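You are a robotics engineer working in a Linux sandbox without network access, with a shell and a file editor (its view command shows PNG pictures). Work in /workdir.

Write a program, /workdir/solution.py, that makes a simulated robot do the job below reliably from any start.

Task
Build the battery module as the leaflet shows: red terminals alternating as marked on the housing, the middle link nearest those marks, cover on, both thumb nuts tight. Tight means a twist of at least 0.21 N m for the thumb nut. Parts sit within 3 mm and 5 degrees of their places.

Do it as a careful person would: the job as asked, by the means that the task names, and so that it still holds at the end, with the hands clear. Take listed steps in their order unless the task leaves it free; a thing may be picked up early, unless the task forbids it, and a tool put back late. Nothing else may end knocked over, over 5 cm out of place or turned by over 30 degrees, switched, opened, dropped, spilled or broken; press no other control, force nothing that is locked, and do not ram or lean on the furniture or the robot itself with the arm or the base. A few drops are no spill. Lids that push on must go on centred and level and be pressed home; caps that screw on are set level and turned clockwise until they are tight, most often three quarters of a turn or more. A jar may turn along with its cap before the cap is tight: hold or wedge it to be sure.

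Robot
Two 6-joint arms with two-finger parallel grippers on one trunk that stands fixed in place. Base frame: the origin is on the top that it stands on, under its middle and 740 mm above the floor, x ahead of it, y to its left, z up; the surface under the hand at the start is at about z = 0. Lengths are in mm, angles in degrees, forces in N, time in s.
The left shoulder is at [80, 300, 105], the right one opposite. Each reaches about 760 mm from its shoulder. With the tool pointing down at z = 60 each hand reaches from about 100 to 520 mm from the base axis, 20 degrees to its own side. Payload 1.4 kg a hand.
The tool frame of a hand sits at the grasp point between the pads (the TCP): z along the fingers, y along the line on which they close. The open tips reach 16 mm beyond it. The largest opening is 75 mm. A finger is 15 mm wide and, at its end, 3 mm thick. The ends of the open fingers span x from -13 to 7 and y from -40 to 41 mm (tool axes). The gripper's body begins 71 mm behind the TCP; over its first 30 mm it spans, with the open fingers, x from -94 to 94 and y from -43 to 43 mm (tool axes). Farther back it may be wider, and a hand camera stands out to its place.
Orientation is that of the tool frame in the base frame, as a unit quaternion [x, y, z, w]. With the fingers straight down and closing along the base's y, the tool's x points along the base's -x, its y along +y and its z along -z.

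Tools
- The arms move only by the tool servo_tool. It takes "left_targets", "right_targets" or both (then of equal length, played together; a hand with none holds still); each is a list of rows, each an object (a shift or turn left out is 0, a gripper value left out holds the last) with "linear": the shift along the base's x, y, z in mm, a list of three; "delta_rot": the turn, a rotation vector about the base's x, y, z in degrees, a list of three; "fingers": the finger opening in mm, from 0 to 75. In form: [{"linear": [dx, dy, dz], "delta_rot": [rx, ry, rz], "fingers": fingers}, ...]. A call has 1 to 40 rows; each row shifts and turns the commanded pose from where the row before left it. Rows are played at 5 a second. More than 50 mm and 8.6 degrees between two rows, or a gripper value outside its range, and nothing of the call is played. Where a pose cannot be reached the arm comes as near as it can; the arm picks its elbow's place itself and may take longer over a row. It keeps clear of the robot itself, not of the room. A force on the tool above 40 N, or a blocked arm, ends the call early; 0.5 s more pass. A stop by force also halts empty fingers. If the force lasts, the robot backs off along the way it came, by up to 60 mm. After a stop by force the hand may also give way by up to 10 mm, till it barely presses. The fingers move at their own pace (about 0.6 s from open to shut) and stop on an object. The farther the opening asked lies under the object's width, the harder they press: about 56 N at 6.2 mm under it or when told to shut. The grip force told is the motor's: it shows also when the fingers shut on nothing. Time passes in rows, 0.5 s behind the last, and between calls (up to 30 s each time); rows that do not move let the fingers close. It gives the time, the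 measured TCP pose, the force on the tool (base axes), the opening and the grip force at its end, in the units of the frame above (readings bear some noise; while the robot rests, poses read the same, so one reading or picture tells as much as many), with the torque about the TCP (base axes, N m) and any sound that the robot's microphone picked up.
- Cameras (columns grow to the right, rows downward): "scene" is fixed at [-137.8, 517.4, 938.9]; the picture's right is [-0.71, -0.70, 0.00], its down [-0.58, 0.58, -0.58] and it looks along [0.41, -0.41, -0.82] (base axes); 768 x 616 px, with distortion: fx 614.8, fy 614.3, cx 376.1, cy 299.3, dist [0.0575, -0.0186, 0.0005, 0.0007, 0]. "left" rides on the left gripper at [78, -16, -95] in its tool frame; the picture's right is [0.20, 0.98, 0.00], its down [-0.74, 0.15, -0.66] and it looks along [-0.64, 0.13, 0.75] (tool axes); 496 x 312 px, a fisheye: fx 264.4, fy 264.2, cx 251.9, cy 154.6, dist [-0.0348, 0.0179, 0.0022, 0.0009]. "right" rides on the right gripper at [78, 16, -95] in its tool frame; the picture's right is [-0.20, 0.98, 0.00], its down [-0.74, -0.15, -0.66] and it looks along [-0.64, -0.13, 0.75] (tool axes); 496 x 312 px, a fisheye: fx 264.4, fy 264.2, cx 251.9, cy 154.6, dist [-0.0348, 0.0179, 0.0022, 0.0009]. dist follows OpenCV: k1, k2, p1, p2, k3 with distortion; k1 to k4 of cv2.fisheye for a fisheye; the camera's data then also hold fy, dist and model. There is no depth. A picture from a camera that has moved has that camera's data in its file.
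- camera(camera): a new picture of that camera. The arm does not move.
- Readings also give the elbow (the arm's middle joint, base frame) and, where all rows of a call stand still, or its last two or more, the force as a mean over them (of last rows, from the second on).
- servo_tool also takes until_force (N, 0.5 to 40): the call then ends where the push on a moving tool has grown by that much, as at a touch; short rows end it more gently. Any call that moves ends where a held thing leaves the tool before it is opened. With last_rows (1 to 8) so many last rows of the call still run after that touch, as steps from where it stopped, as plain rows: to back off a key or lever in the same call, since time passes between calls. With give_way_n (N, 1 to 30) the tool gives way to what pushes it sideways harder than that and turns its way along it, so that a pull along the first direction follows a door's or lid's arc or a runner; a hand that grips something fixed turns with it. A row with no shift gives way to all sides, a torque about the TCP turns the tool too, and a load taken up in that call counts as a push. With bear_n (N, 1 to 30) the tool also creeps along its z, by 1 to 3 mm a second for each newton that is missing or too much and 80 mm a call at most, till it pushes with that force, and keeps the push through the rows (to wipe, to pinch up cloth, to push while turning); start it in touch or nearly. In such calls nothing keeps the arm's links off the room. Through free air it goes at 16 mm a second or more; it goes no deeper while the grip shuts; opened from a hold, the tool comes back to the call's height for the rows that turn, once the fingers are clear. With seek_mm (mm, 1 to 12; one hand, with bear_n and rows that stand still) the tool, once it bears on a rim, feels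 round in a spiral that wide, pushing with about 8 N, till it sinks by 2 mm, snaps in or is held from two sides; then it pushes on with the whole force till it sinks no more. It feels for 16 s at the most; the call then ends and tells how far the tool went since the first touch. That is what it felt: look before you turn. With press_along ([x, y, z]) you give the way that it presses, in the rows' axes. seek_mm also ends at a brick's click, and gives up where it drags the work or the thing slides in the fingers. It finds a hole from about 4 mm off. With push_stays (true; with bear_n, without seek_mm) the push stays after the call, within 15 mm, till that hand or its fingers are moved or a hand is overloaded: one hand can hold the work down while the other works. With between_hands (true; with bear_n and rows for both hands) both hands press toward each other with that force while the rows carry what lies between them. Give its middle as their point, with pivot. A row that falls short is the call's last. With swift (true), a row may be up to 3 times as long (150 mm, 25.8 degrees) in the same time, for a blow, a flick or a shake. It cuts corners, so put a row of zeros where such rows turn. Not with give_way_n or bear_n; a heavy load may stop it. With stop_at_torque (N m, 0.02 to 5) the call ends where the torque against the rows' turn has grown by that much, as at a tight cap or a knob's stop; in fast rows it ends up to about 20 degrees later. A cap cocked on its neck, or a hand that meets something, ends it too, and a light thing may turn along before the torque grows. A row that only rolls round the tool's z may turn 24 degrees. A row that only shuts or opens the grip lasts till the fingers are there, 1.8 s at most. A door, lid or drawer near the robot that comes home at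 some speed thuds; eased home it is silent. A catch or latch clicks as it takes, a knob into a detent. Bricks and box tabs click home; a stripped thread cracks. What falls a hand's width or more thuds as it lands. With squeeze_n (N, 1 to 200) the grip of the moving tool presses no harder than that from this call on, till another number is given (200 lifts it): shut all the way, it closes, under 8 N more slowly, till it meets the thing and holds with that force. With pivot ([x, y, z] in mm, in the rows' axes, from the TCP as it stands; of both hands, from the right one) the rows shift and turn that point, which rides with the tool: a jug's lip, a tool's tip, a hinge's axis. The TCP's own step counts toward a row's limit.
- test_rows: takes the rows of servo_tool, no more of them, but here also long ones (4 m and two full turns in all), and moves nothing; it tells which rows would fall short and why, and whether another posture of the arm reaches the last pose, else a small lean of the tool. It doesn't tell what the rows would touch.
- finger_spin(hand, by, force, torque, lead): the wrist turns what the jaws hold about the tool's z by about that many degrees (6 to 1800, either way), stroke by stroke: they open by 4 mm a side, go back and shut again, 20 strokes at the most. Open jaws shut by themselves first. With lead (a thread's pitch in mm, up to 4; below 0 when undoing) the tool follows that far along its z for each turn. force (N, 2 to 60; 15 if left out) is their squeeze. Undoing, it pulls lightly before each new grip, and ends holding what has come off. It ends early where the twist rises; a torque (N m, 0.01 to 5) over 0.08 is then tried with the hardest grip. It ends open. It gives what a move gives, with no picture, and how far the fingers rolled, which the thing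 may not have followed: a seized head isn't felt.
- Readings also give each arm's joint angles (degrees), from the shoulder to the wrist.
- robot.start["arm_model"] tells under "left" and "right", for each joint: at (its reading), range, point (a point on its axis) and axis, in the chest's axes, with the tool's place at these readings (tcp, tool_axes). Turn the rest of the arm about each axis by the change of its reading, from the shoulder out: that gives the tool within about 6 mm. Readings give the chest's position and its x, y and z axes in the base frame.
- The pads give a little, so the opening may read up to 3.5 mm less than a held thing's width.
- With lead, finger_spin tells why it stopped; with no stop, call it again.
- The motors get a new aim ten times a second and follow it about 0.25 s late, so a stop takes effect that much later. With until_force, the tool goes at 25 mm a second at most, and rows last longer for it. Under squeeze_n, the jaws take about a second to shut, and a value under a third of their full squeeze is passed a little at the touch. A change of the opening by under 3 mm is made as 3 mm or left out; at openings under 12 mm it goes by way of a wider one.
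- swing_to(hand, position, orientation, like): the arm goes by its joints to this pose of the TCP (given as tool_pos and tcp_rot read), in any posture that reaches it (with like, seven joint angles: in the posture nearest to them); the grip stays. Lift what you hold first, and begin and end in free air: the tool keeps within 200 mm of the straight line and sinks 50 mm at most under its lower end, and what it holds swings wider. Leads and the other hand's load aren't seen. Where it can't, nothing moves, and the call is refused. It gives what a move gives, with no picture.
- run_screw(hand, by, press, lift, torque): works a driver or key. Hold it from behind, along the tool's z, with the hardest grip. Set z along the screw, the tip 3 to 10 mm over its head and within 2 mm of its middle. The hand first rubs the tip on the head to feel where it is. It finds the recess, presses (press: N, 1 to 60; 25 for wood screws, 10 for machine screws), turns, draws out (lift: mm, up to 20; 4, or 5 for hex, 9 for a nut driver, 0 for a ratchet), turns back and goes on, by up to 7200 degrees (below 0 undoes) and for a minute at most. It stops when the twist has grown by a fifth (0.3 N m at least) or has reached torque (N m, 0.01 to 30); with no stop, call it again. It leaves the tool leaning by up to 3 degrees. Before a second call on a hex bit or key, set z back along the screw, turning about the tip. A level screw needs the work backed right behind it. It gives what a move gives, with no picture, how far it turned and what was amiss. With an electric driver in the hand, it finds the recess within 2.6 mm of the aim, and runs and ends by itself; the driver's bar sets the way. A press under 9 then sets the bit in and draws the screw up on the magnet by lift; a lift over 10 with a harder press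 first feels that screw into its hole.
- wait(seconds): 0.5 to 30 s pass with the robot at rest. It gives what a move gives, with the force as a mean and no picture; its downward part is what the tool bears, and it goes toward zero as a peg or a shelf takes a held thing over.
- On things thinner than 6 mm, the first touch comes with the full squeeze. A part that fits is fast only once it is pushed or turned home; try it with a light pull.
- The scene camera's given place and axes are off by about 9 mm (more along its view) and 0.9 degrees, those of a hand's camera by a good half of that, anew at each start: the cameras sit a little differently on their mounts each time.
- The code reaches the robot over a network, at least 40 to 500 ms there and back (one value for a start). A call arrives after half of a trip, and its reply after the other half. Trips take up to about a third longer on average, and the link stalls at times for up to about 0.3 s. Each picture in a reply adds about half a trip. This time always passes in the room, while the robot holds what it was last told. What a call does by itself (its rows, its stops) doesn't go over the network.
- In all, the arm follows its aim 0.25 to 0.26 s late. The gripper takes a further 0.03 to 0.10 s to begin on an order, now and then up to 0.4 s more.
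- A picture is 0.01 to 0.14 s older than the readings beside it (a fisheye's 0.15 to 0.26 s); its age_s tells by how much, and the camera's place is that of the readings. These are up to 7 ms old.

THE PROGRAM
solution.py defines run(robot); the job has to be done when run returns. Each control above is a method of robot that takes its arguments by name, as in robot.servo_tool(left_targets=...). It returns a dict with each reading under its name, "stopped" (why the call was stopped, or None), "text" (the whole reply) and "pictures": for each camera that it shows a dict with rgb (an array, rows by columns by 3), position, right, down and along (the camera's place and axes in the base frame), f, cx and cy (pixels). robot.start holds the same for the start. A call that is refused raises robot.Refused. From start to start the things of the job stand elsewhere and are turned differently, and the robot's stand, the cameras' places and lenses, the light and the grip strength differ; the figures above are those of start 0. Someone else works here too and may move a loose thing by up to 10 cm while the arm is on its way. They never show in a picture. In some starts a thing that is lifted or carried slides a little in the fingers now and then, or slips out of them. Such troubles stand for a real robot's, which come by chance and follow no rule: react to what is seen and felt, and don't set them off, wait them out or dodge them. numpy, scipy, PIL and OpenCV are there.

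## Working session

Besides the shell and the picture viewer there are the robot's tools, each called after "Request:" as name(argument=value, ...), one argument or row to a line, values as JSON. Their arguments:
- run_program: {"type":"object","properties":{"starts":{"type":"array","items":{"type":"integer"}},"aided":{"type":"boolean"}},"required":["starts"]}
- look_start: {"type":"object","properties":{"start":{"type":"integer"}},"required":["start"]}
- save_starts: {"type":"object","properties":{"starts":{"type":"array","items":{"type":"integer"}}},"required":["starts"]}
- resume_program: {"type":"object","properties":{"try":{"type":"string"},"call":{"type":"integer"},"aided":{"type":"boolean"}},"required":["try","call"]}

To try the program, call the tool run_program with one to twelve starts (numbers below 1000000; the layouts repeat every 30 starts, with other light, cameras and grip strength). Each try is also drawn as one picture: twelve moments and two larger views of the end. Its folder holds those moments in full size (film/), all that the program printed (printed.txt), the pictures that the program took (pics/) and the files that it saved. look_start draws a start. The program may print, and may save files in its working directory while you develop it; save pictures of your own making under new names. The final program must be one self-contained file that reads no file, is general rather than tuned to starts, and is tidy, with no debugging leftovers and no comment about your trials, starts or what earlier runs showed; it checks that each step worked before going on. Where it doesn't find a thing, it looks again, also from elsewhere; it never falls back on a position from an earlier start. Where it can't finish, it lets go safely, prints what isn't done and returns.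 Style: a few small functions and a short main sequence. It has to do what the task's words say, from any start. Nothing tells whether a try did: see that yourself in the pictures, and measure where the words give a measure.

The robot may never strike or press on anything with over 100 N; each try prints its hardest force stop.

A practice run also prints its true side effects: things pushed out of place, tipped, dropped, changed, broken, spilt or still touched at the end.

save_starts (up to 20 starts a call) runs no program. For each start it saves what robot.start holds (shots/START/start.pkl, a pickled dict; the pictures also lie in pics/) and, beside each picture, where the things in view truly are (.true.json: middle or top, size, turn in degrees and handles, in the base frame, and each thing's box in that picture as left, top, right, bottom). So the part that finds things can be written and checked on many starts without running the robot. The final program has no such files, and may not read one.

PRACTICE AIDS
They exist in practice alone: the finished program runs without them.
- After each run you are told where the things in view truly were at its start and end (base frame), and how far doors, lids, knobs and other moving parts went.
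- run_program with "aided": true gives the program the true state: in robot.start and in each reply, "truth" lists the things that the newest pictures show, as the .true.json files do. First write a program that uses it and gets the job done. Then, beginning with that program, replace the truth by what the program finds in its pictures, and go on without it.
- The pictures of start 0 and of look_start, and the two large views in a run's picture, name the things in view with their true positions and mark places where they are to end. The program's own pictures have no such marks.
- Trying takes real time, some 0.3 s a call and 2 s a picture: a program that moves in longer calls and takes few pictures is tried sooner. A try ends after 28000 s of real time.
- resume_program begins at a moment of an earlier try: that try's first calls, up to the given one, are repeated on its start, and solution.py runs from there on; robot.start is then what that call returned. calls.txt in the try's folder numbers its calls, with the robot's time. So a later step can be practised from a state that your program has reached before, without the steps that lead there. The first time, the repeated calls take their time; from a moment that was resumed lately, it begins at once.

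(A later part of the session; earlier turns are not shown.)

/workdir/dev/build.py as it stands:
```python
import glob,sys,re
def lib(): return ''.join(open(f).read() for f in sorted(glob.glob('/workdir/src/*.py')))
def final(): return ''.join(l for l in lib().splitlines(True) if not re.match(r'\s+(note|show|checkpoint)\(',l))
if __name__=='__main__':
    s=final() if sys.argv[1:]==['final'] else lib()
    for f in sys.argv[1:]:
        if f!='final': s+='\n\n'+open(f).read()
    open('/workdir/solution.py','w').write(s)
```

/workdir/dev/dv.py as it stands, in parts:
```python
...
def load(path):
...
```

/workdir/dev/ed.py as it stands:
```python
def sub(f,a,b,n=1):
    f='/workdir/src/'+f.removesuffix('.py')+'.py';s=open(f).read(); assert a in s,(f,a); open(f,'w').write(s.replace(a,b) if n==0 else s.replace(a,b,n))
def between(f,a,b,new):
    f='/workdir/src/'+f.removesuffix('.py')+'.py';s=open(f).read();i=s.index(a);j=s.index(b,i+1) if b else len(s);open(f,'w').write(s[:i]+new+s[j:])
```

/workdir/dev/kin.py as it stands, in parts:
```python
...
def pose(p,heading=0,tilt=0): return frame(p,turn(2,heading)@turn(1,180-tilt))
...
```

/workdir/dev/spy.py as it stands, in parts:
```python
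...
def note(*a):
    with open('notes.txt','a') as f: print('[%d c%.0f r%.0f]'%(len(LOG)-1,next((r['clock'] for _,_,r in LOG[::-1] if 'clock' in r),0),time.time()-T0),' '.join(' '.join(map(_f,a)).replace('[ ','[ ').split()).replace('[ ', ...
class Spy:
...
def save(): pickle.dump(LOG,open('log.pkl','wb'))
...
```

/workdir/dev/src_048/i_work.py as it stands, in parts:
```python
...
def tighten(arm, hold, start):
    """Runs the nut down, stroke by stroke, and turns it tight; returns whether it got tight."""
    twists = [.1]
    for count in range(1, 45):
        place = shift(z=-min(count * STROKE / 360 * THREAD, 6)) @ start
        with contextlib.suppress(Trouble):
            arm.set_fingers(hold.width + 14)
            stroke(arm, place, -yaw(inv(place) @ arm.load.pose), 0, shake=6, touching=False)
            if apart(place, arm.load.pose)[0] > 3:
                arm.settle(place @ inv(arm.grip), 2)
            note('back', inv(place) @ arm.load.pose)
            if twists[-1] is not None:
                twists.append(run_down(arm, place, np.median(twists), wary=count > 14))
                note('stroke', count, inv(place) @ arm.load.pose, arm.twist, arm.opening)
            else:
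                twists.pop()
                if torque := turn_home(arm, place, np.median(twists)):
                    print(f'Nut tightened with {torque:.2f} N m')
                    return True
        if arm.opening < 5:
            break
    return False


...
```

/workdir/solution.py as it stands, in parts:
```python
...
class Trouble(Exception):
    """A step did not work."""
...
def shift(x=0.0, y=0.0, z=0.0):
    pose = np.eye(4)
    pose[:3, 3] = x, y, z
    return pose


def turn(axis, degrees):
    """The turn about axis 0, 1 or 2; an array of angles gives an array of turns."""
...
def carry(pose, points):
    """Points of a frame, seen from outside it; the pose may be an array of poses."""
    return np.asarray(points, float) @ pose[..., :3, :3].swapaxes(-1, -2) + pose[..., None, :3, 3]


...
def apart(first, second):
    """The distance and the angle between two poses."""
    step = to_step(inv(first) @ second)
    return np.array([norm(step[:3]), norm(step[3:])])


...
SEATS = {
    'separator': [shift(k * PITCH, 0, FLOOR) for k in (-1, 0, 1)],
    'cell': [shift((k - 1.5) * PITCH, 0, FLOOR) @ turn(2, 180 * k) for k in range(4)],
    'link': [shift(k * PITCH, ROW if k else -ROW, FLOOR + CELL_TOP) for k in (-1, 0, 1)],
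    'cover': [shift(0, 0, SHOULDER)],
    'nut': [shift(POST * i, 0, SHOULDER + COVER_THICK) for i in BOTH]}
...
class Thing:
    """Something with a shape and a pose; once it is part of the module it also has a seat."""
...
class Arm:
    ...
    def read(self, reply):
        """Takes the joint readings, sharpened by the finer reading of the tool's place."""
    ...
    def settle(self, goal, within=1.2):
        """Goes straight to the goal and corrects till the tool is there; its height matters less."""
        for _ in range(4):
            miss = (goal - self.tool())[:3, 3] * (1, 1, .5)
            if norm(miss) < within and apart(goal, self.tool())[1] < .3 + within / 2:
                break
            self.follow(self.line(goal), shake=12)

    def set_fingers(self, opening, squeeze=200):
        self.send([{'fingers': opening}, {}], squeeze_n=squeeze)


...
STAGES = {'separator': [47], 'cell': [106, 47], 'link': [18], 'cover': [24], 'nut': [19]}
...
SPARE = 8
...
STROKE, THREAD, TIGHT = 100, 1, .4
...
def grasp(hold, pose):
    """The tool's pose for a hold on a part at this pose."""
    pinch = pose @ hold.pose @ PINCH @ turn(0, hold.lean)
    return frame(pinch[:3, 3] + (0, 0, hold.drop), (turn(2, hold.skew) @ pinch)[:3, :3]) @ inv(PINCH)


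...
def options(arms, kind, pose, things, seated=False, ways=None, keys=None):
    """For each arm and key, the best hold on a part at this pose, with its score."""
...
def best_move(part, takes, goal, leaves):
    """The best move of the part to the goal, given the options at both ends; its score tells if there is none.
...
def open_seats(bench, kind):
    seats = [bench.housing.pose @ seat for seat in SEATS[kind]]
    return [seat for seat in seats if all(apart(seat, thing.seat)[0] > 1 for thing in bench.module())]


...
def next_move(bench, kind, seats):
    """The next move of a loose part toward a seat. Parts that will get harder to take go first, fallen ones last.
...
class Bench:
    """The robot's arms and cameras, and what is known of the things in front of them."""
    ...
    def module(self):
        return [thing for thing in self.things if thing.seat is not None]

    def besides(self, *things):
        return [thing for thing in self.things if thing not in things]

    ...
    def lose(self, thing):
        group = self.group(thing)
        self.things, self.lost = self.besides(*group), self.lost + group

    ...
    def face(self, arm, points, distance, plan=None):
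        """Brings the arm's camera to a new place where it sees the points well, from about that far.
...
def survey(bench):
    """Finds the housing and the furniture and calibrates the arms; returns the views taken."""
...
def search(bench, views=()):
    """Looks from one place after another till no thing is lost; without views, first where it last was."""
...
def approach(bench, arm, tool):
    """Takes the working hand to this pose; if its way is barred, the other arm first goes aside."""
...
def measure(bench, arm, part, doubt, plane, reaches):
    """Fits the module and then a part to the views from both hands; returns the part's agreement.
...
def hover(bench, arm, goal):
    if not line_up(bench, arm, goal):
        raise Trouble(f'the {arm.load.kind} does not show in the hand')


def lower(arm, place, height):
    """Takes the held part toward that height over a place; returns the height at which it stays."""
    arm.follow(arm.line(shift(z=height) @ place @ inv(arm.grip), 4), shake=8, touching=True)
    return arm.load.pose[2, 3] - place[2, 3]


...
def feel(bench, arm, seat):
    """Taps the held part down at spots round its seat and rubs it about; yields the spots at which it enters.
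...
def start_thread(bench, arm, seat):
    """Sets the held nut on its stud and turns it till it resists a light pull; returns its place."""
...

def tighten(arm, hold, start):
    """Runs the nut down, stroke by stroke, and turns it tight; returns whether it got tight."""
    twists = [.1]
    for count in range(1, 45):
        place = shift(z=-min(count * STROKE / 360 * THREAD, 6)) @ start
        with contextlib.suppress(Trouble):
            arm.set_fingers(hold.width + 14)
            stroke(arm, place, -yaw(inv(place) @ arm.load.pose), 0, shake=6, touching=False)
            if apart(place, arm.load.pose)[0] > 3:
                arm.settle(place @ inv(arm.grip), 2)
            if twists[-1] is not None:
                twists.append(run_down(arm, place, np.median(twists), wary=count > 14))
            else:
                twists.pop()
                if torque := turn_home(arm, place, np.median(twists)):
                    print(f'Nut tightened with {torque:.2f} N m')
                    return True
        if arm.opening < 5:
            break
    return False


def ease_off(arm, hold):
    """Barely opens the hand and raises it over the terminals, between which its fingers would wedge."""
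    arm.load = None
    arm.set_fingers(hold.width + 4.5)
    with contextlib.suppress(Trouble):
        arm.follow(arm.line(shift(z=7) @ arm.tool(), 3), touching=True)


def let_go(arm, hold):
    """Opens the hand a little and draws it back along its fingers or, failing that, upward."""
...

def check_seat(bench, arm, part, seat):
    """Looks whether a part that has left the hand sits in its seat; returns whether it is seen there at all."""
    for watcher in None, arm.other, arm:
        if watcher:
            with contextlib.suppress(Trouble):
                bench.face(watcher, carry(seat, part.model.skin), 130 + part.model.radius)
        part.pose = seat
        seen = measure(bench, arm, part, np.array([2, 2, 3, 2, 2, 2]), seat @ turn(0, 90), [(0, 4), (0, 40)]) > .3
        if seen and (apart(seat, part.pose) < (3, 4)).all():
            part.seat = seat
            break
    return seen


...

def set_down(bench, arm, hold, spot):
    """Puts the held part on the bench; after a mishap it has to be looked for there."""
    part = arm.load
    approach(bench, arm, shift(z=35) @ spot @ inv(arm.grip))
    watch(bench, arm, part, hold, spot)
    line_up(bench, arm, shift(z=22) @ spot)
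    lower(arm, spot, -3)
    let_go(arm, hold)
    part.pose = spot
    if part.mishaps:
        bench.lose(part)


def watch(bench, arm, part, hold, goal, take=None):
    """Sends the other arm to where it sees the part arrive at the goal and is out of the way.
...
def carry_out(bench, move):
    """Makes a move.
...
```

View /workdir/dev/m174.jpg

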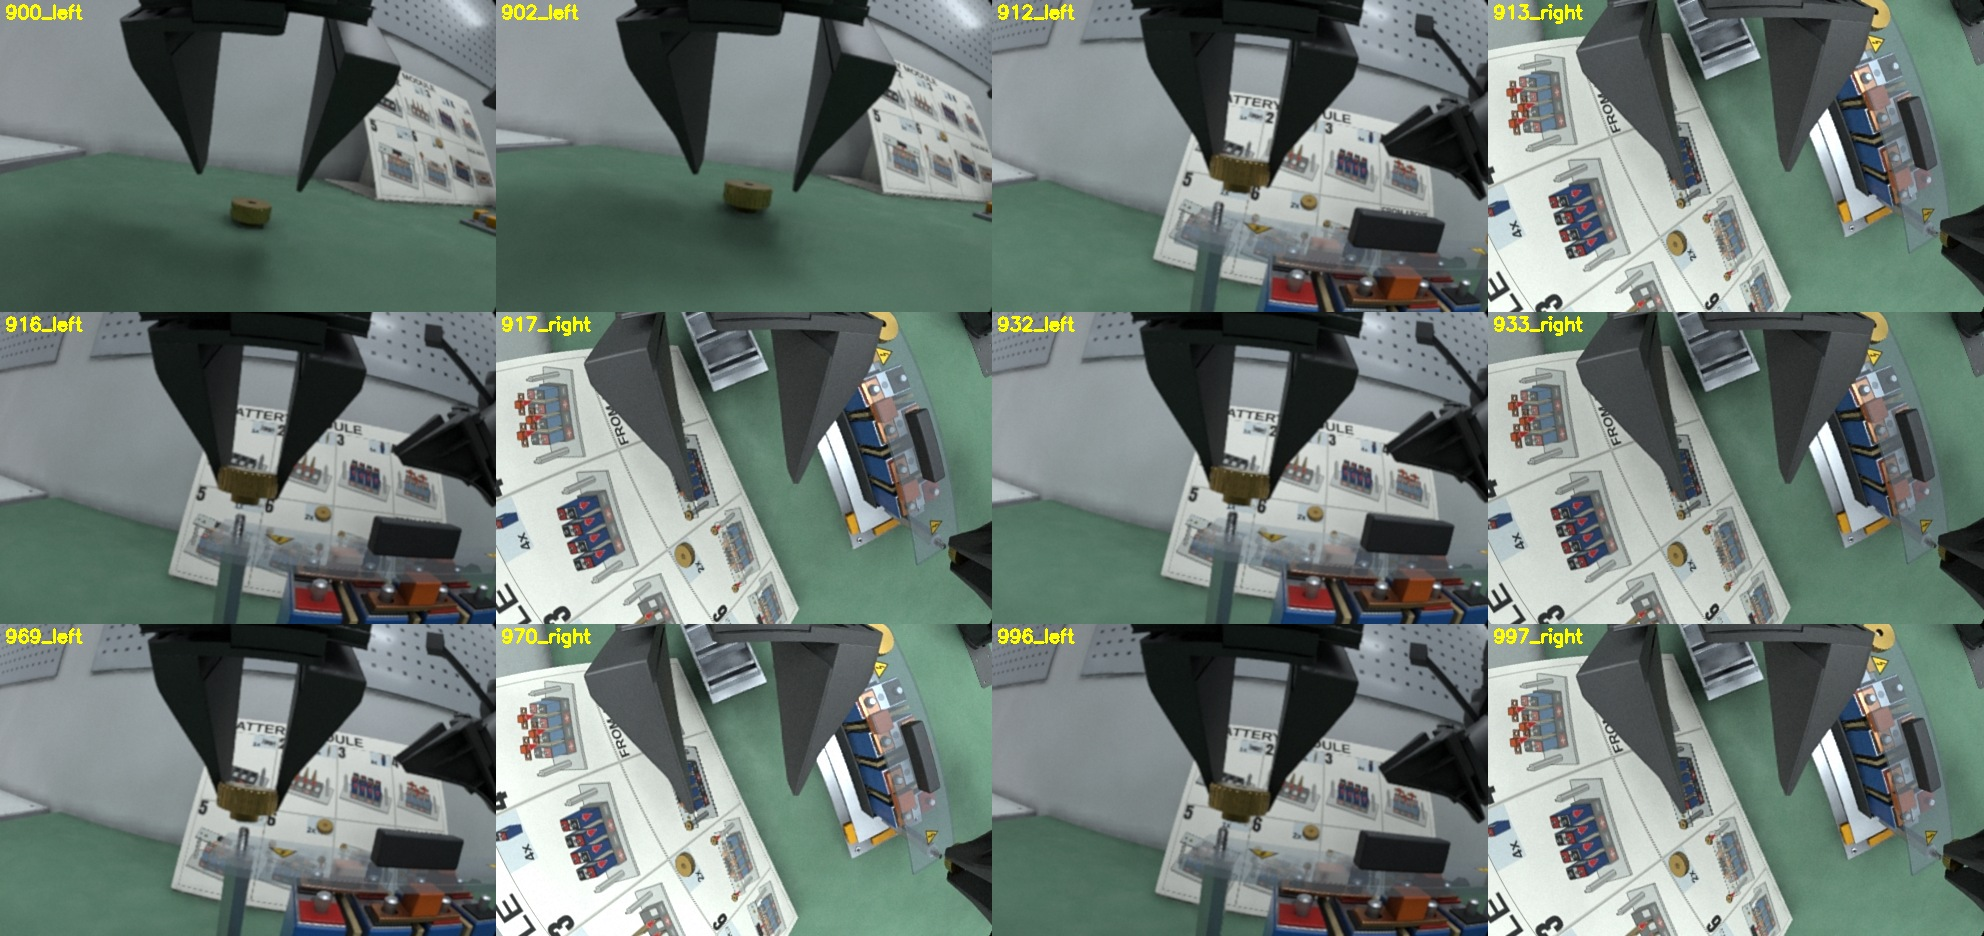

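```bash
cd /workdir/runs/048_start174; ls pics | grep -E "^[0-9]{4}.*png" | tr '\n' ' '; python3 - <<'E'
import cv2,numpy as np,glob,os,json
names=sorted((os.path.basename(f)[:-4] for f in glob.glob('pics/????_*.png')))[-12:]
ims=[]
for n in names:
    im=cv2.imread(f'pics/{n}.png')[::-1,::-1].copy();cv2.putText(im,n,(5,18),0,.6,(0,255,255),2);ims.append(im)
while len(ims)%4: ims.append(ims[0]*0)
cv2.imwrite('/workdir/dev/m174.jpg',np.vstack([np.hstack(ims[i:i+4]) for i in range(0,len(ims),4)]),[1,93])
print(json.load(open(f'pics/{names[0]}.json')))
E
cat /workdir/src/e_arm.py
```

```text
1001_left.png 1002_right.png 1064_left.png 1065_right.png 1067_left.png 1068_right.png 1070_left.png 1071_right.png {'position': [260.1, -102.1, 188.0], 'right': [-0.1195, 0.9878, -0.0999], 'down': [0.0808, 0.1099, 0.9907], 'along': [0.9895, 0.1103, -0.0929], 'f': 264.4, 'cx': 251.9, 'cy': 154.6, 'fy': 264.2, 'dist': [-0.0348, 0.0179, 0.0022, 0.0009], 'model': 'fisheye', 'age_s': 0.233}
# ---------------------------------------------------------------- arms

JOINTS = [((0, 0, 0), 2), ((20, 0, 0), 1), ((0, 0, 264), 1), ((-60, 0, 245), 1), ((0, 0, 74), 0), ((0, 0, 0), 2)]
TOOL = shift(44, 0, 166.3)
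LIMITS = np.array([[-140, -88, 26, -88, -88, -118], [140, 118, 175, 88, 88, 118]])
ROOMY = LIMITS + np.outer((1, -1), (4, 4, 18, 6, 6, 6))
# How far the base, the joints' zeros and the tool may be from where the readings have them.
ARM_DOUBT = np.array([15, 15, 8, 1, 1.5, 2.5, 1, 2, 2, 3, 3, 3, 1.5, 1.5, 1.5, .5, .5, .5])


def chain(angles):
    """The frames of the six joints and of the tool, from the shoulder."""
    frames = [np.eye(4)]
    for (offset, axis), angle in zip(JOINTS, np.moveaxis(angles, -1, 0)):
        frames.append(frames[-1] @ shift(*offset) @ turn(axis, angle))
    return frames[1:] + [frames[-1] @ TOOL]


def unchain(pose):
    """The joint angles for tool poses seen from the shoulder; nan where they are too far."""
    x, y, z = np.moveaxis((pose @ inv(TOOL))[..., :3, 3], -1, 0)
    bearing = np.arctan2(y, x)
    axes = turn(2, -np.degrees(bearing)) @ pose
    pitch = np.arctan2(axes[..., 0, 2], axes[..., 2, 2]) % (2 * np.pi)
    out, up = np.hypot(x, y) - 20 - 74 * np.sin(pitch), z - 74 * np.cos(pitch)
    upper, fore = 264, np.hypot(60, 245)
    cosine = (out ** 2 + up ** 2 - upper ** 2 - fore ** 2) / (2 * upper * fore)
    bend = np.arccos(np.where(abs(cosine) < 1, cosine, np.nan))
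    shoulder = np.arctan2(out, up) - np.arctan2(fore * np.sin(bend), upper + fore * cosine)
    elbow = bend + np.arctan2(60, 245)
    return np.degrees(np.stack([bearing, shoulder, elbow, pitch - shoulder - elbow, np.arcsin(-axes[..., 1, 2]),
                                np.arctan2(axes[..., 1, 0], axes[..., 1, 1])], -1))


def slack(angles):
    """Degrees left to the nearest joint limit; toward the stretched elbow they count less."""
    return np.nan_to_num(np.minimum((angles - LIMITS[0]) / (1, 1, 4, 1, 1, 1), LIMITS[1] - angles).min(-1), nan=-99)


def friction(angles):
    """How far each joint trails its command; the shoulder's share grows with the reach."""
    return np.array([.42, .3 + norm(chain(angles)[-1][:2, 3]) / 400, .9, .68, .6, .52])


def tremor(angles):
    """The widest swing of the shake that frees the joints."""
    return friction(angles) * (2.1, 2.1, -2.1, 2.1, 2.1, 2.1)


def aim(heading, tilt):
    """The tool pointing down, then tilted so that the fingers lead toward the heading."""
    return turn(2, heading) @ turn(1, 180 - tilt)


def ease(count):
    """Shares of a way that start and end slowly."""
    return .5 - .5 * np.cos(np.linspace(0, np.pi, count + 1))


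class Arm:
    """One arm: its calibration, its readings and moves that allow for its joints' friction."""

    def __init__(self, robot, side):
        self.robot, self.side, self.sign = robot, side, 1 if side == 'left' else -1
        self.base = shift(60, 300 * self.sign, 105)
        self.errors, self.sightings, self.places = np.zeros(18), [], []
        self.drift = np.eye(4)
        self.bias, self.other = np.zeros(6), None
        self.load, self.hold, self.grip = None, None, None
        self.read(robot.start)
        self.command, self.stopped = self.reading, False
        self.lens = View(robot.start['pictures'][side])
        self.mount = inv(self.reading) @ self.lens.pose

    def read(self, reply):
        """Takes the joint readings, sharpened by the finer reading of the tool's place."""
        joints = np.delete(reply[self.side + '_joint angles'], 2) - np.array([0, 0, 0, 0, 90, 0])
        joints[[0, 4, 5]] *= -self.sign
        places = (self.base @ chain(joints + np.vstack([np.zeros(6), .1 * np.eye(6)]))[-1])[:, :3, 3]
        slopes, miss = (places[1:] - places[0]) / .1, reply[self.side + '_tool_pos'] - places[0]
        self.angles = joints + np.linalg.solve(slopes @ slopes.T + 10 * np.eye(6), slopes @ miss)
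        self.reading = self.base @ chain(self.angles)[-1]
        self.twist, self.squeeze = reply[self.side + '_moment'][2], reply[self.side + '_grasp_force']
        self.opening, self.force = reply[self.side + '_grip_width'], np.array(reply[self.side + '_contact_force'])
        if self.load:
            self.load.pose = self.tool() @ self.grip

    def frames(self, angles, errors=None):
        """The true frames of the joints and the tool at these readings."""
        base, zeros, tool = (self.errors if errors is None else errors).reshape(3, 6)
        shoulder = self.drift @ self.base @ to_pose(base)
        frames = [shoulder @ pose for pose in chain(angles + zeros)]
        return frames[:-1] + [frames[-1] @ to_pose(tool)]

    def tool(self, angles=None):
        return self.frames(self.angles if angles is None else angles)[-1]

    def solve(self, pose):
        base, zeros, tool = self.errors.reshape(3, 6)
        return unchain(inv(self.drift @ self.base @ to_pose(base)) @ pose @ inv(to_pose(tool))) - zeros

    def anchor(self, view=None):
        """Takes what a fitted view tells of the hand's true pose, for small moves; no view forgets it."""
        self.drift = view.pose @ inv(self.tool() @ self.mount) @ self.drift if view else np.eye(4)

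    def pieces(self, angles, opening, errors=None):
        """The arm's models with their poses: links from the base on, gripper, camera, fingers."""
        *joints, tool = self.frames(angles, errors)
        return (list(zip(LINKS, joints)) + [(GRIPPER, tool), (CAMERA, tool @ self.mount)]
                + [(FINGERS[sign], tool @ shift(y=sign * opening / 2)) for sign in BOTH])

    def body(self, angles=None):
        pieces = self.pieces(self.angles if angles is None else angles, self.opening)
        return [Thing('arm', pose, model, 0 if model is LINKS[0] else 15) for model, pose in pieces]

    def calibrate(self):
        """Fits the arm's errors to its sightings: joint readings, true camera pose and landmark."""
        angles, seen, marks = (np.array(column) for column in zip(*self.sightings))

        def misses(errors):
            cameras = self.frames(angles, errors)[-1] @ self.mount
            return to_step(inv(marks) @ cameras @ inv(seen) @ marks) / (1, 1, 1, .3, .3, .3)

        for scale in (50, 10, 4, 2, 2, 2):
            now = misses(self.errors)
            slopes = np.array([(misses(self.errors + step / 100) - now).ravel() for step in np.diag(ARM_DOUBT)]) * 100
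            pull = slopes / np.repeat(1 + (now ** 2).mean(1) / scale ** 2, 6)
            steps = np.linalg.solve(pull @ slopes.T + np.eye(len(pull)), pull @ now.ravel() + self.errors / ARM_DOUBT)
            self.errors = self.errors - steps * ARM_DOUBT

    def rows(self, path):
        """The rows for these joint angles, one each or more where it would be too long, and their last pose."""
        rows, goals = [], self.base @ chain(np.clip(path + self.bias, LIMITS[0] + .5, LIMITS[1] - .5))[-1]
        for last, goal in itertools.pairwise([self.command, *goals]):
            step = np.r_[goal[:3, 3] - last[:3, 3], to_step(goal @ inv(last))[3:]]
            count = int(max(norm(step[:3]) / 48, norm(step[3:]) / 8.2)) + 1
            rows += [{'linear': list(step[:3] / count), 'delta_rot': list(step[3:] / count)}] * count
        return rows, goals[-1]

    def would_halt(self, path):
        """Whether the robot says that it would halt the hand on this path; it is asked only near its body."""
        if self.tool(path[[0, -1]])[:, 0, 3].min() > 240:
            return False
        reply = self.robot.test_rows(**{self.side + '_targets': self.rows(path)[0][:40]})
        return any('fall short' in name for name in reply)

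    def play(self, path, **options):
        rows, self.command = self.rows(path)
        for first in range(0, len(rows), 40):
            self.send(rows[first:first + 40], **options)

    def send(self, rows, **options):
        reply = self.robot.servo_tool(**{self.side + '_targets': rows}, **options)
        self.read(reply)
        self.other.read(reply)
        moving = 'linear' in rows[0]
        if reply['stopped'] or moving and any('out of reach' in name for name in reply):
            self.command, self.stopped = self.reading, True
            if moving:
                raise Trouble(reply['stopped'] or 'a move fell short')
        if self.load and self.opening < 1.5:
            raise Trouble(f'the {self.load.kind} has slipped out')

    def follow(self, path, shake=0, touching=False, **options):
        """Moves along a path of joint angles, each joint led by its friction.

        A fading shake of that many rows at the end frees the joints, so that they rest where they are told.
        Unless the tool is touching something, what is then missing is learnt as sag. Where the robot would
        halt the hand, shake, lead and sag are cut down.
        """
        path = np.array(path)
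        if slack(path).min() < min(slack(self.angles) - .5, 0):
            raise Trouble('a move is out of reach')
        speeds = np.gradient(path, axis=0)
        speeds *= np.ptp(path, axis=0).max() / (abs(speeds).max(1, keepdims=True) + 1e-9)
        lead = friction(path[-1]) * np.clip(speeds / .3, -1, 1)
        for size, share in (1, 1), (.75, 1), (.55, 1), (.55, .5), (.3, .5), (0, 0):
            lead, self.bias = lead * share, self.bias * share
            waves = np.r_[np.linspace(size, min(size, 1 / 3), shake) * (-1) ** np.arange(shake), 0]
            ending = np.outer(waves, tremor(path[-1])) if shake else lead[-1]
            plan = np.vstack([path + lead, path[-1] + ending])
            if not self.would_halt(plan):
                break
        else:
            raise Barred(f'the {self.side} arm would be halted')
        self.play(plan, **options)
        if shake and not touching and self.stopped:
            # A stop has reset the commanded pose; where the arm now rests tells what it became.
            self.command, self.stopped = self.base @ chain(self.angles + self.bias)[-1], False
        elif size == 1 and not touching and not self.stopped and norm(self.force) < 9:
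            self.bias += (.7 if shake else .5) * np.clip(path[-1] - self.angles, -3, 3)

    def sweep(self, *stops):
        """The path from here through these joint angles, at travelling speed."""
        corners = np.array([self.angles, *stops])
        moves = norm(np.diff(self.tool(corners)[:, :3, 3], axis=0), axis=1) / 42
        turns = abs(np.diff(corners, axis=0)).max(1) / 8
        times = np.r_[0, np.cumsum(np.maximum(moves, turns) + 1e-6)]
        moments = ease(int(times[-1] * 1.4) + 2) * times[-1]
        return np.column_stack([np.interp(moments, times, column) for column in corners.T])

    def line(self, goal, pace=10):
        """The path that takes the tool straight to the goal, by about that many mm a row."""
        start = self.tool()
        step = to_step(inv(start) @ goal)
        count = int(max(norm(step[:3]) / pace, norm(step[3:]) / 4)) + 1
        return self.solve(np.array([blend(start, goal, share) for share in ease(count)]))

    def settle(self, goal, within=1.2):
        """Goes straight to the goal and corrects till the tool is there; its height matters less."""
        for _ in range(4):
            miss = (goal - self.tool())[:3, 3] * (1, 1, .5)
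            if norm(miss) < within and apart(goal, self.tool())[1] < .3 + within / 2:
                break
            self.follow(self.line(goal), shake=12)

    def set_fingers(self, opening, squeeze=200):
        self.send([{'fingers': opening}, {}], squeeze_n=squeeze)
```

View /workdir/dev/m174.jpg

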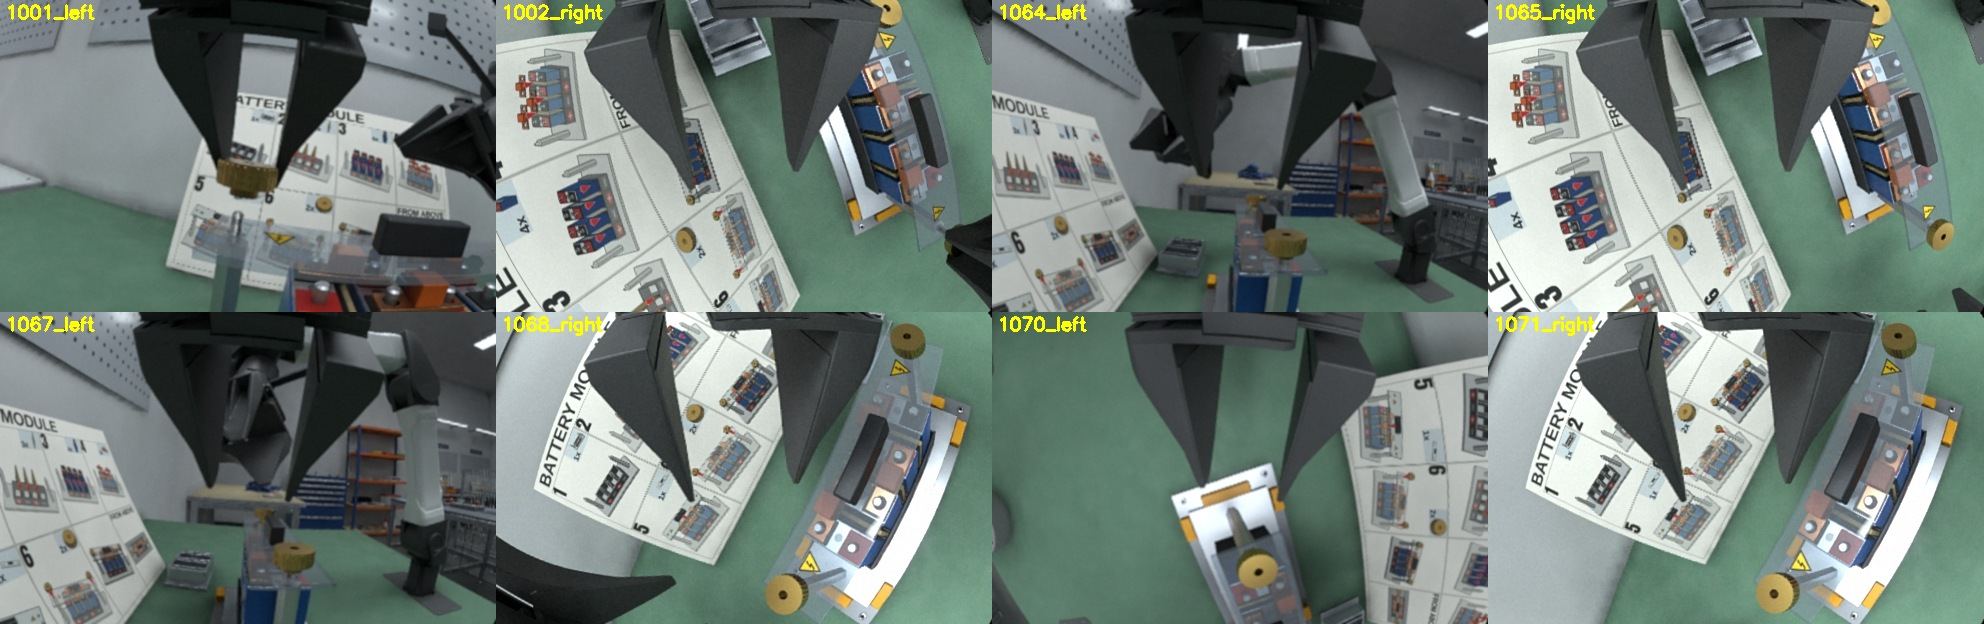

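```bash
cd /workdir/dev; python3 - <<'E'
from ed import *
sub('i_work','''def tighten(arm, hold, start):
    """Runs the nut down, stroke by stroke, and turns it tight; returns whether it got tight."""
    twists = [.1]
    for count in range(1, 45):
        place = shift(z=-min(count * STROKE / 360 * THREAD, 6)) @ start
''','''def tighten(arm, hold, start, depth=6):
    """Runs the nut down by about that depth, stroke by stroke, and turns it tight; returns whether it got tight."""
    twists = [.1]
    for sunk in np.arange(1, 45) * STROKE / 360 * THREAD:
        place = shift(z=-min(sunk, depth)) @ start
''')
sub('i_work',"wary=count > 14))","wary=sunk > depth - 2))")
sub('i_work',"note('stroke', count,","note('stroke', sunk,")
between('i_work','def check_seat(','def set_down(','''def shows_at(bench, arm, part, seat):
    """Measures a part that is out of the hand, at or over its seat; returns whether it is seen there."""
    part.pose = seat
    return measure(bench, arm, part, np.array([2, 2, 3, 2, 2, 2]), seat @ turn(0, 90), [(0, 4), (0, 40)]) > .3


def check_seat(bench, arm, part, seat):
    """Looks whether a part that has left the hand sits in its seat; returns whether it is seen there at all."""
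    part.seat = None
    for watcher in None, arm.other, arm:
        if watcher:
            with contextlib.suppress(Trouble):
                bench.face(watcher, carry(seat, part.model.skin), 130 + part.model.radius)
        seen = shows_at(bench, arm, part, seat)
        note('placed', seen, inv(seat) @ part.pose)
        if seen and (apart(seat, part.pose) < (3, 4)).all():
            part.seat = seat
            break
    return seen


def release(bench, arm, part, hold, seat, fast=False):
    """Lets go of a part in the module and checks it; one that is neither seen nor known to be fast is lost."""
    let_go(arm, hold)
    if not check_seat(bench, arm, part, seat) and not fast:
        bench.lose(part)
        raise Trouble(f'the {part.kind} does not show in its place')


def tighten_anew(bench, arm, part, hold, seat):
    """Takes a nut that sits on its stud and turns it on; returns whether it got tight."""
    with contextlib.suppress(Trouble):
        watch(bench, arm, part, hold, seat)
        approach(bench, arm, grasp(hold, seat) @ shift(z=-hold.back))
        arm.set_fingers(hold.opening)
        for back in 24, 7:
            if not shows_at(bench, arm, part, seat) or norm((part.pose - seat)[:2, 3]) > 5:
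                return False
            height = np.clip(part.pose[2, 3] - seat[2, 3], 0, 7)
            place = shift(z=height) @ seat
            arm.settle(grasp(hold, place) @ shift(z=-back), 1.5)
            note('anew', height, inv(seat) @ part.pose)
        arm.settle(grasp(hold, place), 1.5)
        arm.load, arm.hold, arm.grip = part, hold, inv(hold.pose)
        return tighten(arm, hold, place, height)
    return False


def fasten(bench, arm, hold, seat):
    """Screws the held nut onto its stud; while it stays loose or high there, it is taken anew in the best way."""
    part = arm.load
    tight = tighten(arm, hold, start_thread(bench, arm, seat))
    for attempt in range(4):
        if attempt:
            print('Mishap: the nut is not yet down and tight')
            found = options(bench.arms, 'nut', seat, bench.besides(part), seated=True)
            if not found:
                break
            _, arm, _, hold, _, _ = best_move(Thing('nut', seat), found, seat, found)
            tight = tighten_anew(bench, arm, part, hold, seat)
        release(bench, arm, part, hold, seat, tight)
        if tight and part.seat is not None:
            return
    part.seat = seat
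    bench.faults.append('a nut is not tight on the cover')


def insert(bench, arm, hold, seat):
    """Puts the held part into its seat in the module."""
    part = arm.load
    approach(bench, arm, shift(z=STAGES[part.kind][0] + SPARE) @ seat @ inv(arm.grip))
    watch(bench, arm, part, hold, seat)
    for above in STAGES[part.kind][:-1]:
        hover(bench, arm, shift(z=above) @ seat)
    if part.kind == 'nut':
        return fasten(bench, arm, hold, seat)
    lower(arm, next(feel(bench, arm, seat)), hold.drop or -3)
    if part.kind == 'link':
        ease_off(arm, hold)
    release(bench, arm, part, hold, seat)


''')
E
cat > x8.py <<'E'
# practice only: cover and one nut; the first tightening is broken off after a few strokes
_tighten=tighten;_rd=run_down;_k=[0,0]
class Cut(Exception): pass
def run_down(*a,**kw):
    _k[0]+=1
    if _k[0]==_k[1]: raise Cut
    return _rd(*a,**kw)
def tighten(*a):
    try: return _tighten(*a)
    except Cut: return False
def run(robot):
    robot=Spy(robot);_k[1]=(2,5,13)[int(round(robot.start['left_tool_pos'][0]*10))%3];print('cut at',_k[1])
    try:
        bench=Bench(robot);search(bench,survey(bench))
        for kind in 'cover','nut':
            while len(open_seats(bench,kind))==len(SEATS[kind]):
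                carry_out(bench,next_move(bench,kind,open_seats(bench,kind)));search(bench)
        print(bench.faults)
    except Trouble as t: print('Trouble',t)
    finally:
        save();print('real',time.time()-T0)
E
python3 build.py spy.py x8.py; python3 -c "import ast;ast.parse(open('/workdir/solution.py').read())"
```

```text
(no output)
```

Request:
run_program(
  starts=[174,173,179,170],
  aided=true,
)

```text
start 174: the program ran to its end; ended at 702 s after 295 calls; force stops 0; side effects: none; picture: runs/049_start174/film.png
truly, at the start (base frame, mm): small cell middle [518.0, 109.0, 54.0], turned -121.0 degrees; small cell middle [175.0, 196.0, 54.0], turned 130.0 degrees; small cell middle [295.0, 188.0, 54.0], turned 16.0 degrees; small cell middle [484.0, 40.0, 54.0], turned -64.0 degrees; cell separator middle [490.0, -347.0, 55.0], turned -92.0 degrees; cell link middle [185.0, -402.0, 9.0], turned 179.0 degrees; cell separator middle [489.0, -389.0, 55.0], turned -92.0 degrees; cell link middle [252.0, -493.0, 9.0], turned 145.0 degrees; cell separator middle [487.0, -431.0, 55.0], turned -92.0 degrees; cell link middle [69.0, -531.0, 9.0], turned 141.0 degrees; module cover middle [248.0, -257.0, 13.0], turned -94.0 degrees; thumb nut middle [129.0, -237.0, 8.0], turned 20.0 degrees; thumb nut middle [295.0, 62.0, 8.0], turned 147.0 degrees; slotted holder middle [489.0, -389.0, 17.0], turned -92.0 degrees; module housing middle [373.0, -200.0, 77.0], turned -90.0 degrees
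truly, at the end (base frame, mm): small cell middle [518.0, 109.0, 54.0], turned -121.0 degrees; small cell middle [175.0, 196.0, 54.0], turned 130.0 degrees; small cell middle [295.0, 188.0, 54.0], turned 16.0 degrees; small cell middle [484.0, 40.0, 54.0], turned -64.0 degrees; cell separator middle [490.0, -347.0, 55.0], turned -92.0 degrees; cell link middle [185.0, -402.0, 9.0], turned 179.0 degrees; cell separator middle [489.0, -389.0, 55.0], turned -92.0 degrees; cell link middle [252.0, -493.0, 9.0], turned 145.0 degrees; cell separator middle [487.0, -431.0, 55.0], turned -92.0 degrees; cell link middle [69.0, -531.0, 9.0], turned 141.0 degrees; module cover middle [372.0, -201.0, 145.0], turned -90.0 degrees; thumb nut middle [129.0, -237.0, 8.0], turned 20.0 degrees; thumb nut middle [373.0, -303.0, 145.0], turned 103.0 degrees; module housing middle [373.0, -200.0, 77.0], turned -90.0 degrees; slotted holder middle [489.0, -389.0, 17.0], turned -92.0 degrees; leaflet middle [642.0, -200.0, 133.0], turned -90.0 degrees
cut at 13
Mishap: the nut is not yet down and tight
Nut tightened with 0.44 N m
[]
real 546.7316334247589

start 173: the program ran to its end; ended at 679 s after 255 calls; force stops 0; side effects: none; picture: runs/049_start173/film.png
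truly, at the start (base frame, mm): small cell middle [319.0, 476.0, 54.0], turned 28.0 degrees; small cell middle [76.0, 170.0, 54.0], turned 119.0 degrees; small cell middle [521.0, 399.0, 54.0], turned -65.0 degrees; small cell middle [498.0, 537.0, 54.0], turned 68.0 degrees; cell separator middle [449.0, -69.0, 55.0], turned -99.0 degrees; cell link middle [205.0, -103.0, 9.0], turned -89.0 degrees; cell separator middle [442.0, -110.0, 55.0], turned -99.0 degrees; cell link middle [305.0, -120.0, 9.0], turned 50.0 degrees; cell separator middle [436.0, -152.0, 55.0], turned -99.0 degrees; cell link middle [125.0, -142.0, 9.0], turned -113.0 degrees; module cover middle [238.0, 134.0, 13.0], turned -95.0 degrees; thumb nut middle [459.0, 87.0, 8.0], turned -127.0 degrees; thumb nut middle [118.0, 47.0, 8.0], turned 180.0 degrees; module housing middle [373.0, 150.0, 77.0], turned -90.0 degrees; slotted holder middle [442.0, -110.0, 17.0], turned -99.0 degrees; leaflet middle [626.0, 120.0, 133.0], turned -97.0 degrees
truly, at the end (base frame, mm): small cell middle [319.0, 476.0, 54.0], turned 28.0 degrees; small cell middle [76.0, 170.0, 54.0], turned 119.0 degrees; small cell middle [521.0, 399.0, 54.0], turned -65.0 degrees; small cell middle [498.0, 537.0, 54.0], turned 68.0 degrees; cell separator middle [449.0, -69.0, 55.0], turned -99.0 degrees; cell link middle [205.0, -103.0, 9.0], turned -89.0 degrees; cell separator middle [442.0, -110.0, 55.0], turned -99.0 degrees; cell link middle [305.0, -120.0, 9.0], turned 50.0 degrees; cell separator middle [436.0, -152.0, 55.0], turned -99.0 degrees; cell link middle [125.0, -142.0, 9.0], turned -113.0 degrees; module cover middle [372.0, 150.0, 145.0], turned -90.0 degrees; thumb nut middle [459.0, 87.0,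 8.0], turned -127.0 degrees; thumb nut middle [373.0, 47.0, 145.0], turned -98.0 degrees; module housing middle [373.0, 150.0, 77.0], turned -90.0 degrees; slotted holder middle [442.0, -110.0, 17.0], turned -99.0 degrees; leaflet middle [626.0, 120.0, 133.0], turned -97.0 degrees
cut at 2
Mishap: the nut is not yet down and tight
Nut tightened with 0.51 N m
[]
real 544.506151676178

start 179: the program ran to its end; ended at 619 s after 285 calls; force stops 0; side effects: none; picture: runs/049_start179/film.png
truly, at the start (base frame, mm): small cell middle [488.0, 350.0, 54.0], turned 97.0 degrees; small cell middle [602.0, 304.0, 54.0], turned 102.0 degrees; small cell middle [337.0, 507.0, 54.0], turned 126.0 degrees; small cell middle [521.0, 426.0, 54.0], turned 148.0 degrees; cell separator middle [318.0, -80.0, 55.0], turned -154.0 degrees; cell link middle [141.0, 235.0, 9.0], turned 25.0 degrees; cell separator middle [280.0, -98.0, 55.0], turned -154.0 degrees; cell link middle [207.0, -20.0, 9.0], turned -93.0 degrees; cell separator middle [242.0, -117.0, 55.0], turned -154.0 degrees; cell link middle [16.0, -94.0, 9.0], turned -66.0 degrees; module cover middle [313.0, 255.0, 13.0], turned -137.0 degrees; thumb nut middle [342.0, 393.0, 8.0], turned -69.0 degrees; thumb nut middle [170.0, 149.0, 8.0], turned 35.0 degrees; module housing middle [405.0, 161.0, 77.0], turned -135.0 degrees; slotted holder middle [280.0, -98.0, 17.0], turned -154.0 degrees; leaflet middle [579.0, 66.0, 133.0], turned -134.0 degrees
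truly, at the end (base frame, mm): small cell middle [488.0, 350.0, 54.0], turned 97.0 degrees; small cell middle [602.0, 304.0, 54.0], turned 102.0 degrees; small cell middle [337.0, 507.0, 54.0], turned 126.0 degrees; small cell middle [521.0, 426.0, 54.0], turned 148.0 degrees; cell separator middle [318.0, -80.0, 55.0], turned -154.0 degrees; cell link middle [141.0, 235.0, 9.0], turned 25.0 degrees; cell separator middle [280.0, -98.0, 55.0], turned -154.0 degrees; cell link middle [207.0, -20.0, 9.0], turned -93.0 degrees; cell separator middle [242.0, -117.0, 55.0], turned -154.0 degrees; cell link middle [16.0, -94.0, 9.0], turned -66.0 degrees; module cover middle [404.0, 160.0, 145.0], turned -136.0 degrees; thumb nut middle [342.0, 393.0, 8.0], turned -69.0 degrees; thumb nut middle [332.0, 88.0, 145.0], turned 7.0 degrees; module housing middle [405.0, 160.0, 77.0], turned -135.0 degrees; slotted holder middle [280.0, -98.0, 17.0], turned -154.0 degrees; leaflet middle [579.0, 66.0, 133.0], turned -134.0 degrees
cut at 13
Mishap: the nut is not yet down and tight
Nut tightened with 0.42 N m
[]
real 518.8459606170654

start 170: the program ran to its end; ended at 1487 s after 864 calls; force stops 0; side effects: none; picture: runs/049_start170/film.png
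truly, at the start (base frame, mm): small cell middle [13.0, 114.0, 54.0], turned 127.0 degrees; small cell middle [302.0, 73.0, 54.0], turned -164.0 degrees; small cell middle [150.0, -10.0, 54.0], turned 100.0 degrees; small cell middle [105.0, -81.0, 54.0], turned 82.0 degrees; cell separator middle [534.0, -170.0, 55.0], turned -56.0 degrees; cell link middle [358.0, -363.0, 9.0], turned -30.0 degrees; cell separator middle [557.0, -205.0, 55.0], turned -56.0 degrees; cell link middle [455.0, -340.0, 9.0], turned -15.0 degrees; cell separator middle [581.0, -240.0, 55.0], turned -56.0 degrees; cell link middle [333.0, -512.0, 9.0], turned 47.0 degrees; module cover middle [228.0, -192.0, 13.0], turned -57.0 degrees; thumb nut middle [218.0, 123.0, 8.0], turned 145.0 degrees; thumb nut middle [382.0, -304.0, 8.0], turned 135.0 degrees; slotted holder middle [557.0, -205.0, 17.0], turned -56.0 degrees; module housing middle [334.0, -90.0, 77.0], turned -45.0 degrees; leaflet middle [556.0, 67.0, 133.0], turned -44.0 degrees
truly, at the end (base frame, mm): small cell middle [13.0, 114.0, 54.0], turned 127.0 degrees; small cell middle [302.0, 73.0, 54.0], turned -164.0 degrees; small cell middle [150.0, -10.0, 54.0], turned 100.0 degrees; small cell middle [105.0, -81.0, 54.0], turned 82.0 degrees; cell separator middle [534.0, -170.0, 55.0], turned -56.0 degrees; cell link middle [358.0, -363.0, 9.0], turned -30.0 degrees; cell separator middle [557.0, -205.0, 55.0], turned -56.0 degrees; cell link middle [455.0, -340.0, 9.0], turned -15.0 degrees; cell separator middle [581.0, -240.0, 55.0], turned -56.0 degrees; cell link middle [333.0, -512.0, 9.0], turned 47.0 degrees; module cover middle [335.0, -90.0, 145.0], turned 135.0 degrees; thumb nut middle [262.0, -16.0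, 145.0], turned 131.0 degrees; thumb nut middle [382.0, -304.0, 8.0], turned 135.0 degrees; module housing middle [334.0, -89.0, 77.0], turned -45.0 degrees; leaflet middle [556.0, 67.0, 133.0], turned -44.0 degrees; slotted holder middle [557.0, -205.0, 17.0], turned -56.0 degrees
cut at 13
Mishap: the right arm would be halted
Mishap: the right arm would be halted
Mishap: the right arm would be halted
Mishap: the right arm would be halted
Mishap: the right arm would be halted
Mishap: the right arm would be halted
Mishap: the right arm would be halted
Mishap: the right arm would be halted
Mishap: the right arm would be halted
Mishap: the right arm would be halted
Mishap: the right arm would be halted
Mishap: the right arm would be halted
Mishap: the right arm would be halted
Mishap: the right arm would be halted
Mishap: the right arm would be halted
Mishap: the right arm would be halted
Mishap: the right arm would be halted
Mishap: the right arm would be halted
Mishap: the right arm would be halted
Mishap: the right arm would be halted
Mishap: the right arm would be halted
Mishap: the right arm would be halted
Mishap: the right arm would be halted
Mishap: the right arm would be halted
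Mishap: the right arm would be halted
Mishap: the nut is not yet down and tight
Nut tightened with 0.42 N m
[]
real 1031.550033569336
```

```bash
cd /workdir/runs/049_start170; grep -E "MOVE|MISHAP|gripped|anew|locate" notes.txt | cut -c1-175 | awk 'NR<16 || NR>62' | head -50; grep -h anew ../049*/notes.txt; cd /workdir/dev; python3 build.py final; cp ../solution.py final_050.py; python3 -c "import ast;ast.parse(open('/workdir/solution.py').read())"; awk 'length>120' ../solution.py; grep -n -E " note\(| show\(|checkpoint|pickle|open\(|truth" ../solution.py
```

```text
[31 c49 r81] MOVE cover right (19,90,18) 60 0 0 0 -19.23 [225.4 -203 0 0 0 -56.3] [332.3 -100.4 132.5 0 0 -44.7]
[36 c83 r97] locate cover 0.61 [0.3 1.7 0 0 0 -0.1] [0.1 1.2 -0.7 0 0.1 0.2] 0.61
[42 c83 r98] MISHAP the right arm would be halted
[54 c102 r107] MOVE cover right (19,90,18) 60 0 0 0 -20.92 [227 -202.3 0 0 0 -56.3] [332.3 -100.4 132.5 0 0 -44.7]
[59 c113 r113] locate cover 0.59 [-0.4 -0.1 0 0 0 0 ] [0.1 1.2 -0.7 0 0.1 0.1] 0.59
[65 c113 r114] MISHAP the right arm would be halted
[77 c132 r124] MOVE cover right (19,90,18) 60 0 0 0 -25.43 [226.8 -202.1 0 0 0 -56.3] [332.3 -100.4 132.5 0 0 -44.7]
[82 c143 r131] locate cover 0.61 [0.9 0 0 0 0 -0.2] [0 0.9 -0.6 0 0 0 ] 0.61
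[88 c143 r132] MISHAP the right arm would be halted
[98 c160 r140] MOVE cover right (19,90,18) 60 0 0 0 -30.06 [227.3 -202.8 0 0 0 -56.5] [332.3 -100.4 132.5 0 0 -44.7]
[103 c172 r146] locate cover 0.60 [-1 0.3 0 0 0 0.2] [0.1 1 -0.7 0 0.1 0.1] 0.60
[109 c172 r147] MISHAP the right arm would be halted
[121 c190 r156] MOVE cover right (19,90,18) 60 0 0 0 -34.02 [227 -201.8 0 0 0 -56.4] [332.3 -100.4 132.5 0 0 -44.7]
[126 c202 r164] locate cover 0.61 [1.6 -0.4 0 0 0 -0.2] [0.1 1.1 -0.7 0 0.1 0.1] 0.61
[132 c202 r165] MISHAP the right arm would be halted
[490 c673 r432] MISHAP the right arm would be halted
[502 c692 r442] MOVE cover right (19,90,18) 60 0 0 0 -100.24 [227.8 -203.1 0 0 0 -56.6] [332.3 -100.4 132.5 0 0 -44.7]
[507 c704 r448] locate cover 0.60 [-0.7 0 0 0 0 0 ] [0.1 1 -0.7 0 0 0 ] 0.60
[513 c704 r449] MISHAP the right arm would be halted
[525 c722 r458] MOVE cover right (19,90,18) 60 0 0 0 -104.78 [227.3 -202.6 0 0 0 -56.6] [332.3 -100.4 132.5 0 0 -44.7]
[530 c734 r464] locate cover 0.60 [0.3 -0.4 0 0 0 0 ] [0 1 -0.7 0 0 0 ] 0.60
[536 c734 r466] MISHAP the right arm would be halted
[548 c752 r476] MOVE cover right (19,90,18) 60 0 0 0 -109.40 [227.2 -203.1 0 0 0 -56.6] [332.3 -100.4 132.5 0 0 -44.7]
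[553 c763 r482] locate cover 0.61 [-0.3 0.1 0 0 0 0.1] [0.1 1.1 -0.7 -0.1 0 0 ] 0.61
[559 c763 r483] MISHAP the right arm would be halted
[571 c782 r490] MOVE cover right (19,90,18) 60 0 0 0 -113.20 [227.1 -202.7 0 0 0 -56.5] [332.3 -100.4 132.5 0 0 -44.7]
[576 c793 r497] locate cover 0.62 [0 0.2 0 0 0 0 ] [0.1 1 -0.7 -0.1 0 0 ] 0.62
[582 c793 r498] MISHAP the right arm would be halted
[592 c810 r506] MOVE cover right (19,0,14) 60 0 0 0 -17.82 [227.2 -202.7 0 0 0 -56.6] [245.3 -331.6 0 0 0 80.1]
[597 c825 r516] locate cover 0.58 [2.2 -1.8 0 0 0 0.1] [0 0.2 -0.1 0 0 0 ] 0.58
[600 c830 r519] locate cover 0.49 [-0.6 0 0 0 0 0.3] [0 -0.2 0.1 -0.1 -0.1 -0.1] 0.49
[605 c840 r524] gripped 13.30 57.00 [-0.5 0.4 0 0 0 0.1]
[624 c883 r562] MOVE cover left (19,0,50) 60 0 0 0 -13.70 [246.4 -330.9 0 0 0 79.8] [332.3 -100.4 132.5 0 0 135.3]
[629 c901 r574] locate cover 0.52 [-3.5 3.6 0 0 0 -0.5] [0.1 -0.3 0 0.2 0.1 0.2] 0.52 0.50
[631 c907 r578] locate cover 0.55 [0.4 -2.2 0 0 0 0 ] [0 -0.2 0.1 0.3 0 0.2] 0.55
[640 c947 r602] gripped 13.30 57.30 [0.1 -0.4 1.3 0 0.1 0 ]
[661 c1006 r663] MOVE nut left (15,0,26) 60 0 0 0 -4.94 [214 112.1 0 0 0 0 ] [259.4 -28.3 137.5 0 0 15.3]
[665 c1018 r670] locate nut 0.73 [-0.8 1 0 0 0 0 ] [0.2 -2.3 1 0.2 0 0 ] 0.73
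[668 c1023 r673] locate nut 0.73 [-0.9 0.3 0 0 0 0 ] [0.1 -0.6 0.3 0 0 0 ] 0.73
[675 c1036 r680] gripped 26.70 56.80 [-0.7 -0.4 -1 0.1 -0.1 0 ]
[751 c1251 r839] anew 2.77 [-0.4 0.2 2.8 -0.1 -0.1 0.1]
[754 c1256 r843] anew 2.45 [-0.6 0.1 2.4 -0.1 -0.1 0.3]
[751 c1251 r839] anew 2.77 [-0.4 0.2 2.8 -0.1 -0.1 0.1]
[754 c1256 r843] anew 2.45 [-0.6 0.1 2.4 -0.1 -0.1 0.3]
[126 c331 r287] anew 6.31 [-0.2 0.6 6.3 0.3 0.1 0.2]
[129 c336 r291] anew 6.18 [-0.4 0.6 6.2 0.6 0.3 0.3]
[183 c458 r345] anew 3.13 [-1.3 0.6 3.1 0.9 -0.1 -0.1]
[187 c466 r351] anew 3.15 [-1.3 0.9 3.1 0.2 -0.4 -0.2]
[140 c358 r281] anew 2.61 [-0.3 0.3 2.6 0.2 -0.4 0 ]
[143 c363 r285] anew 2.64 [-0.2 0.1 2.6 -0.6 0 -0.1]
```

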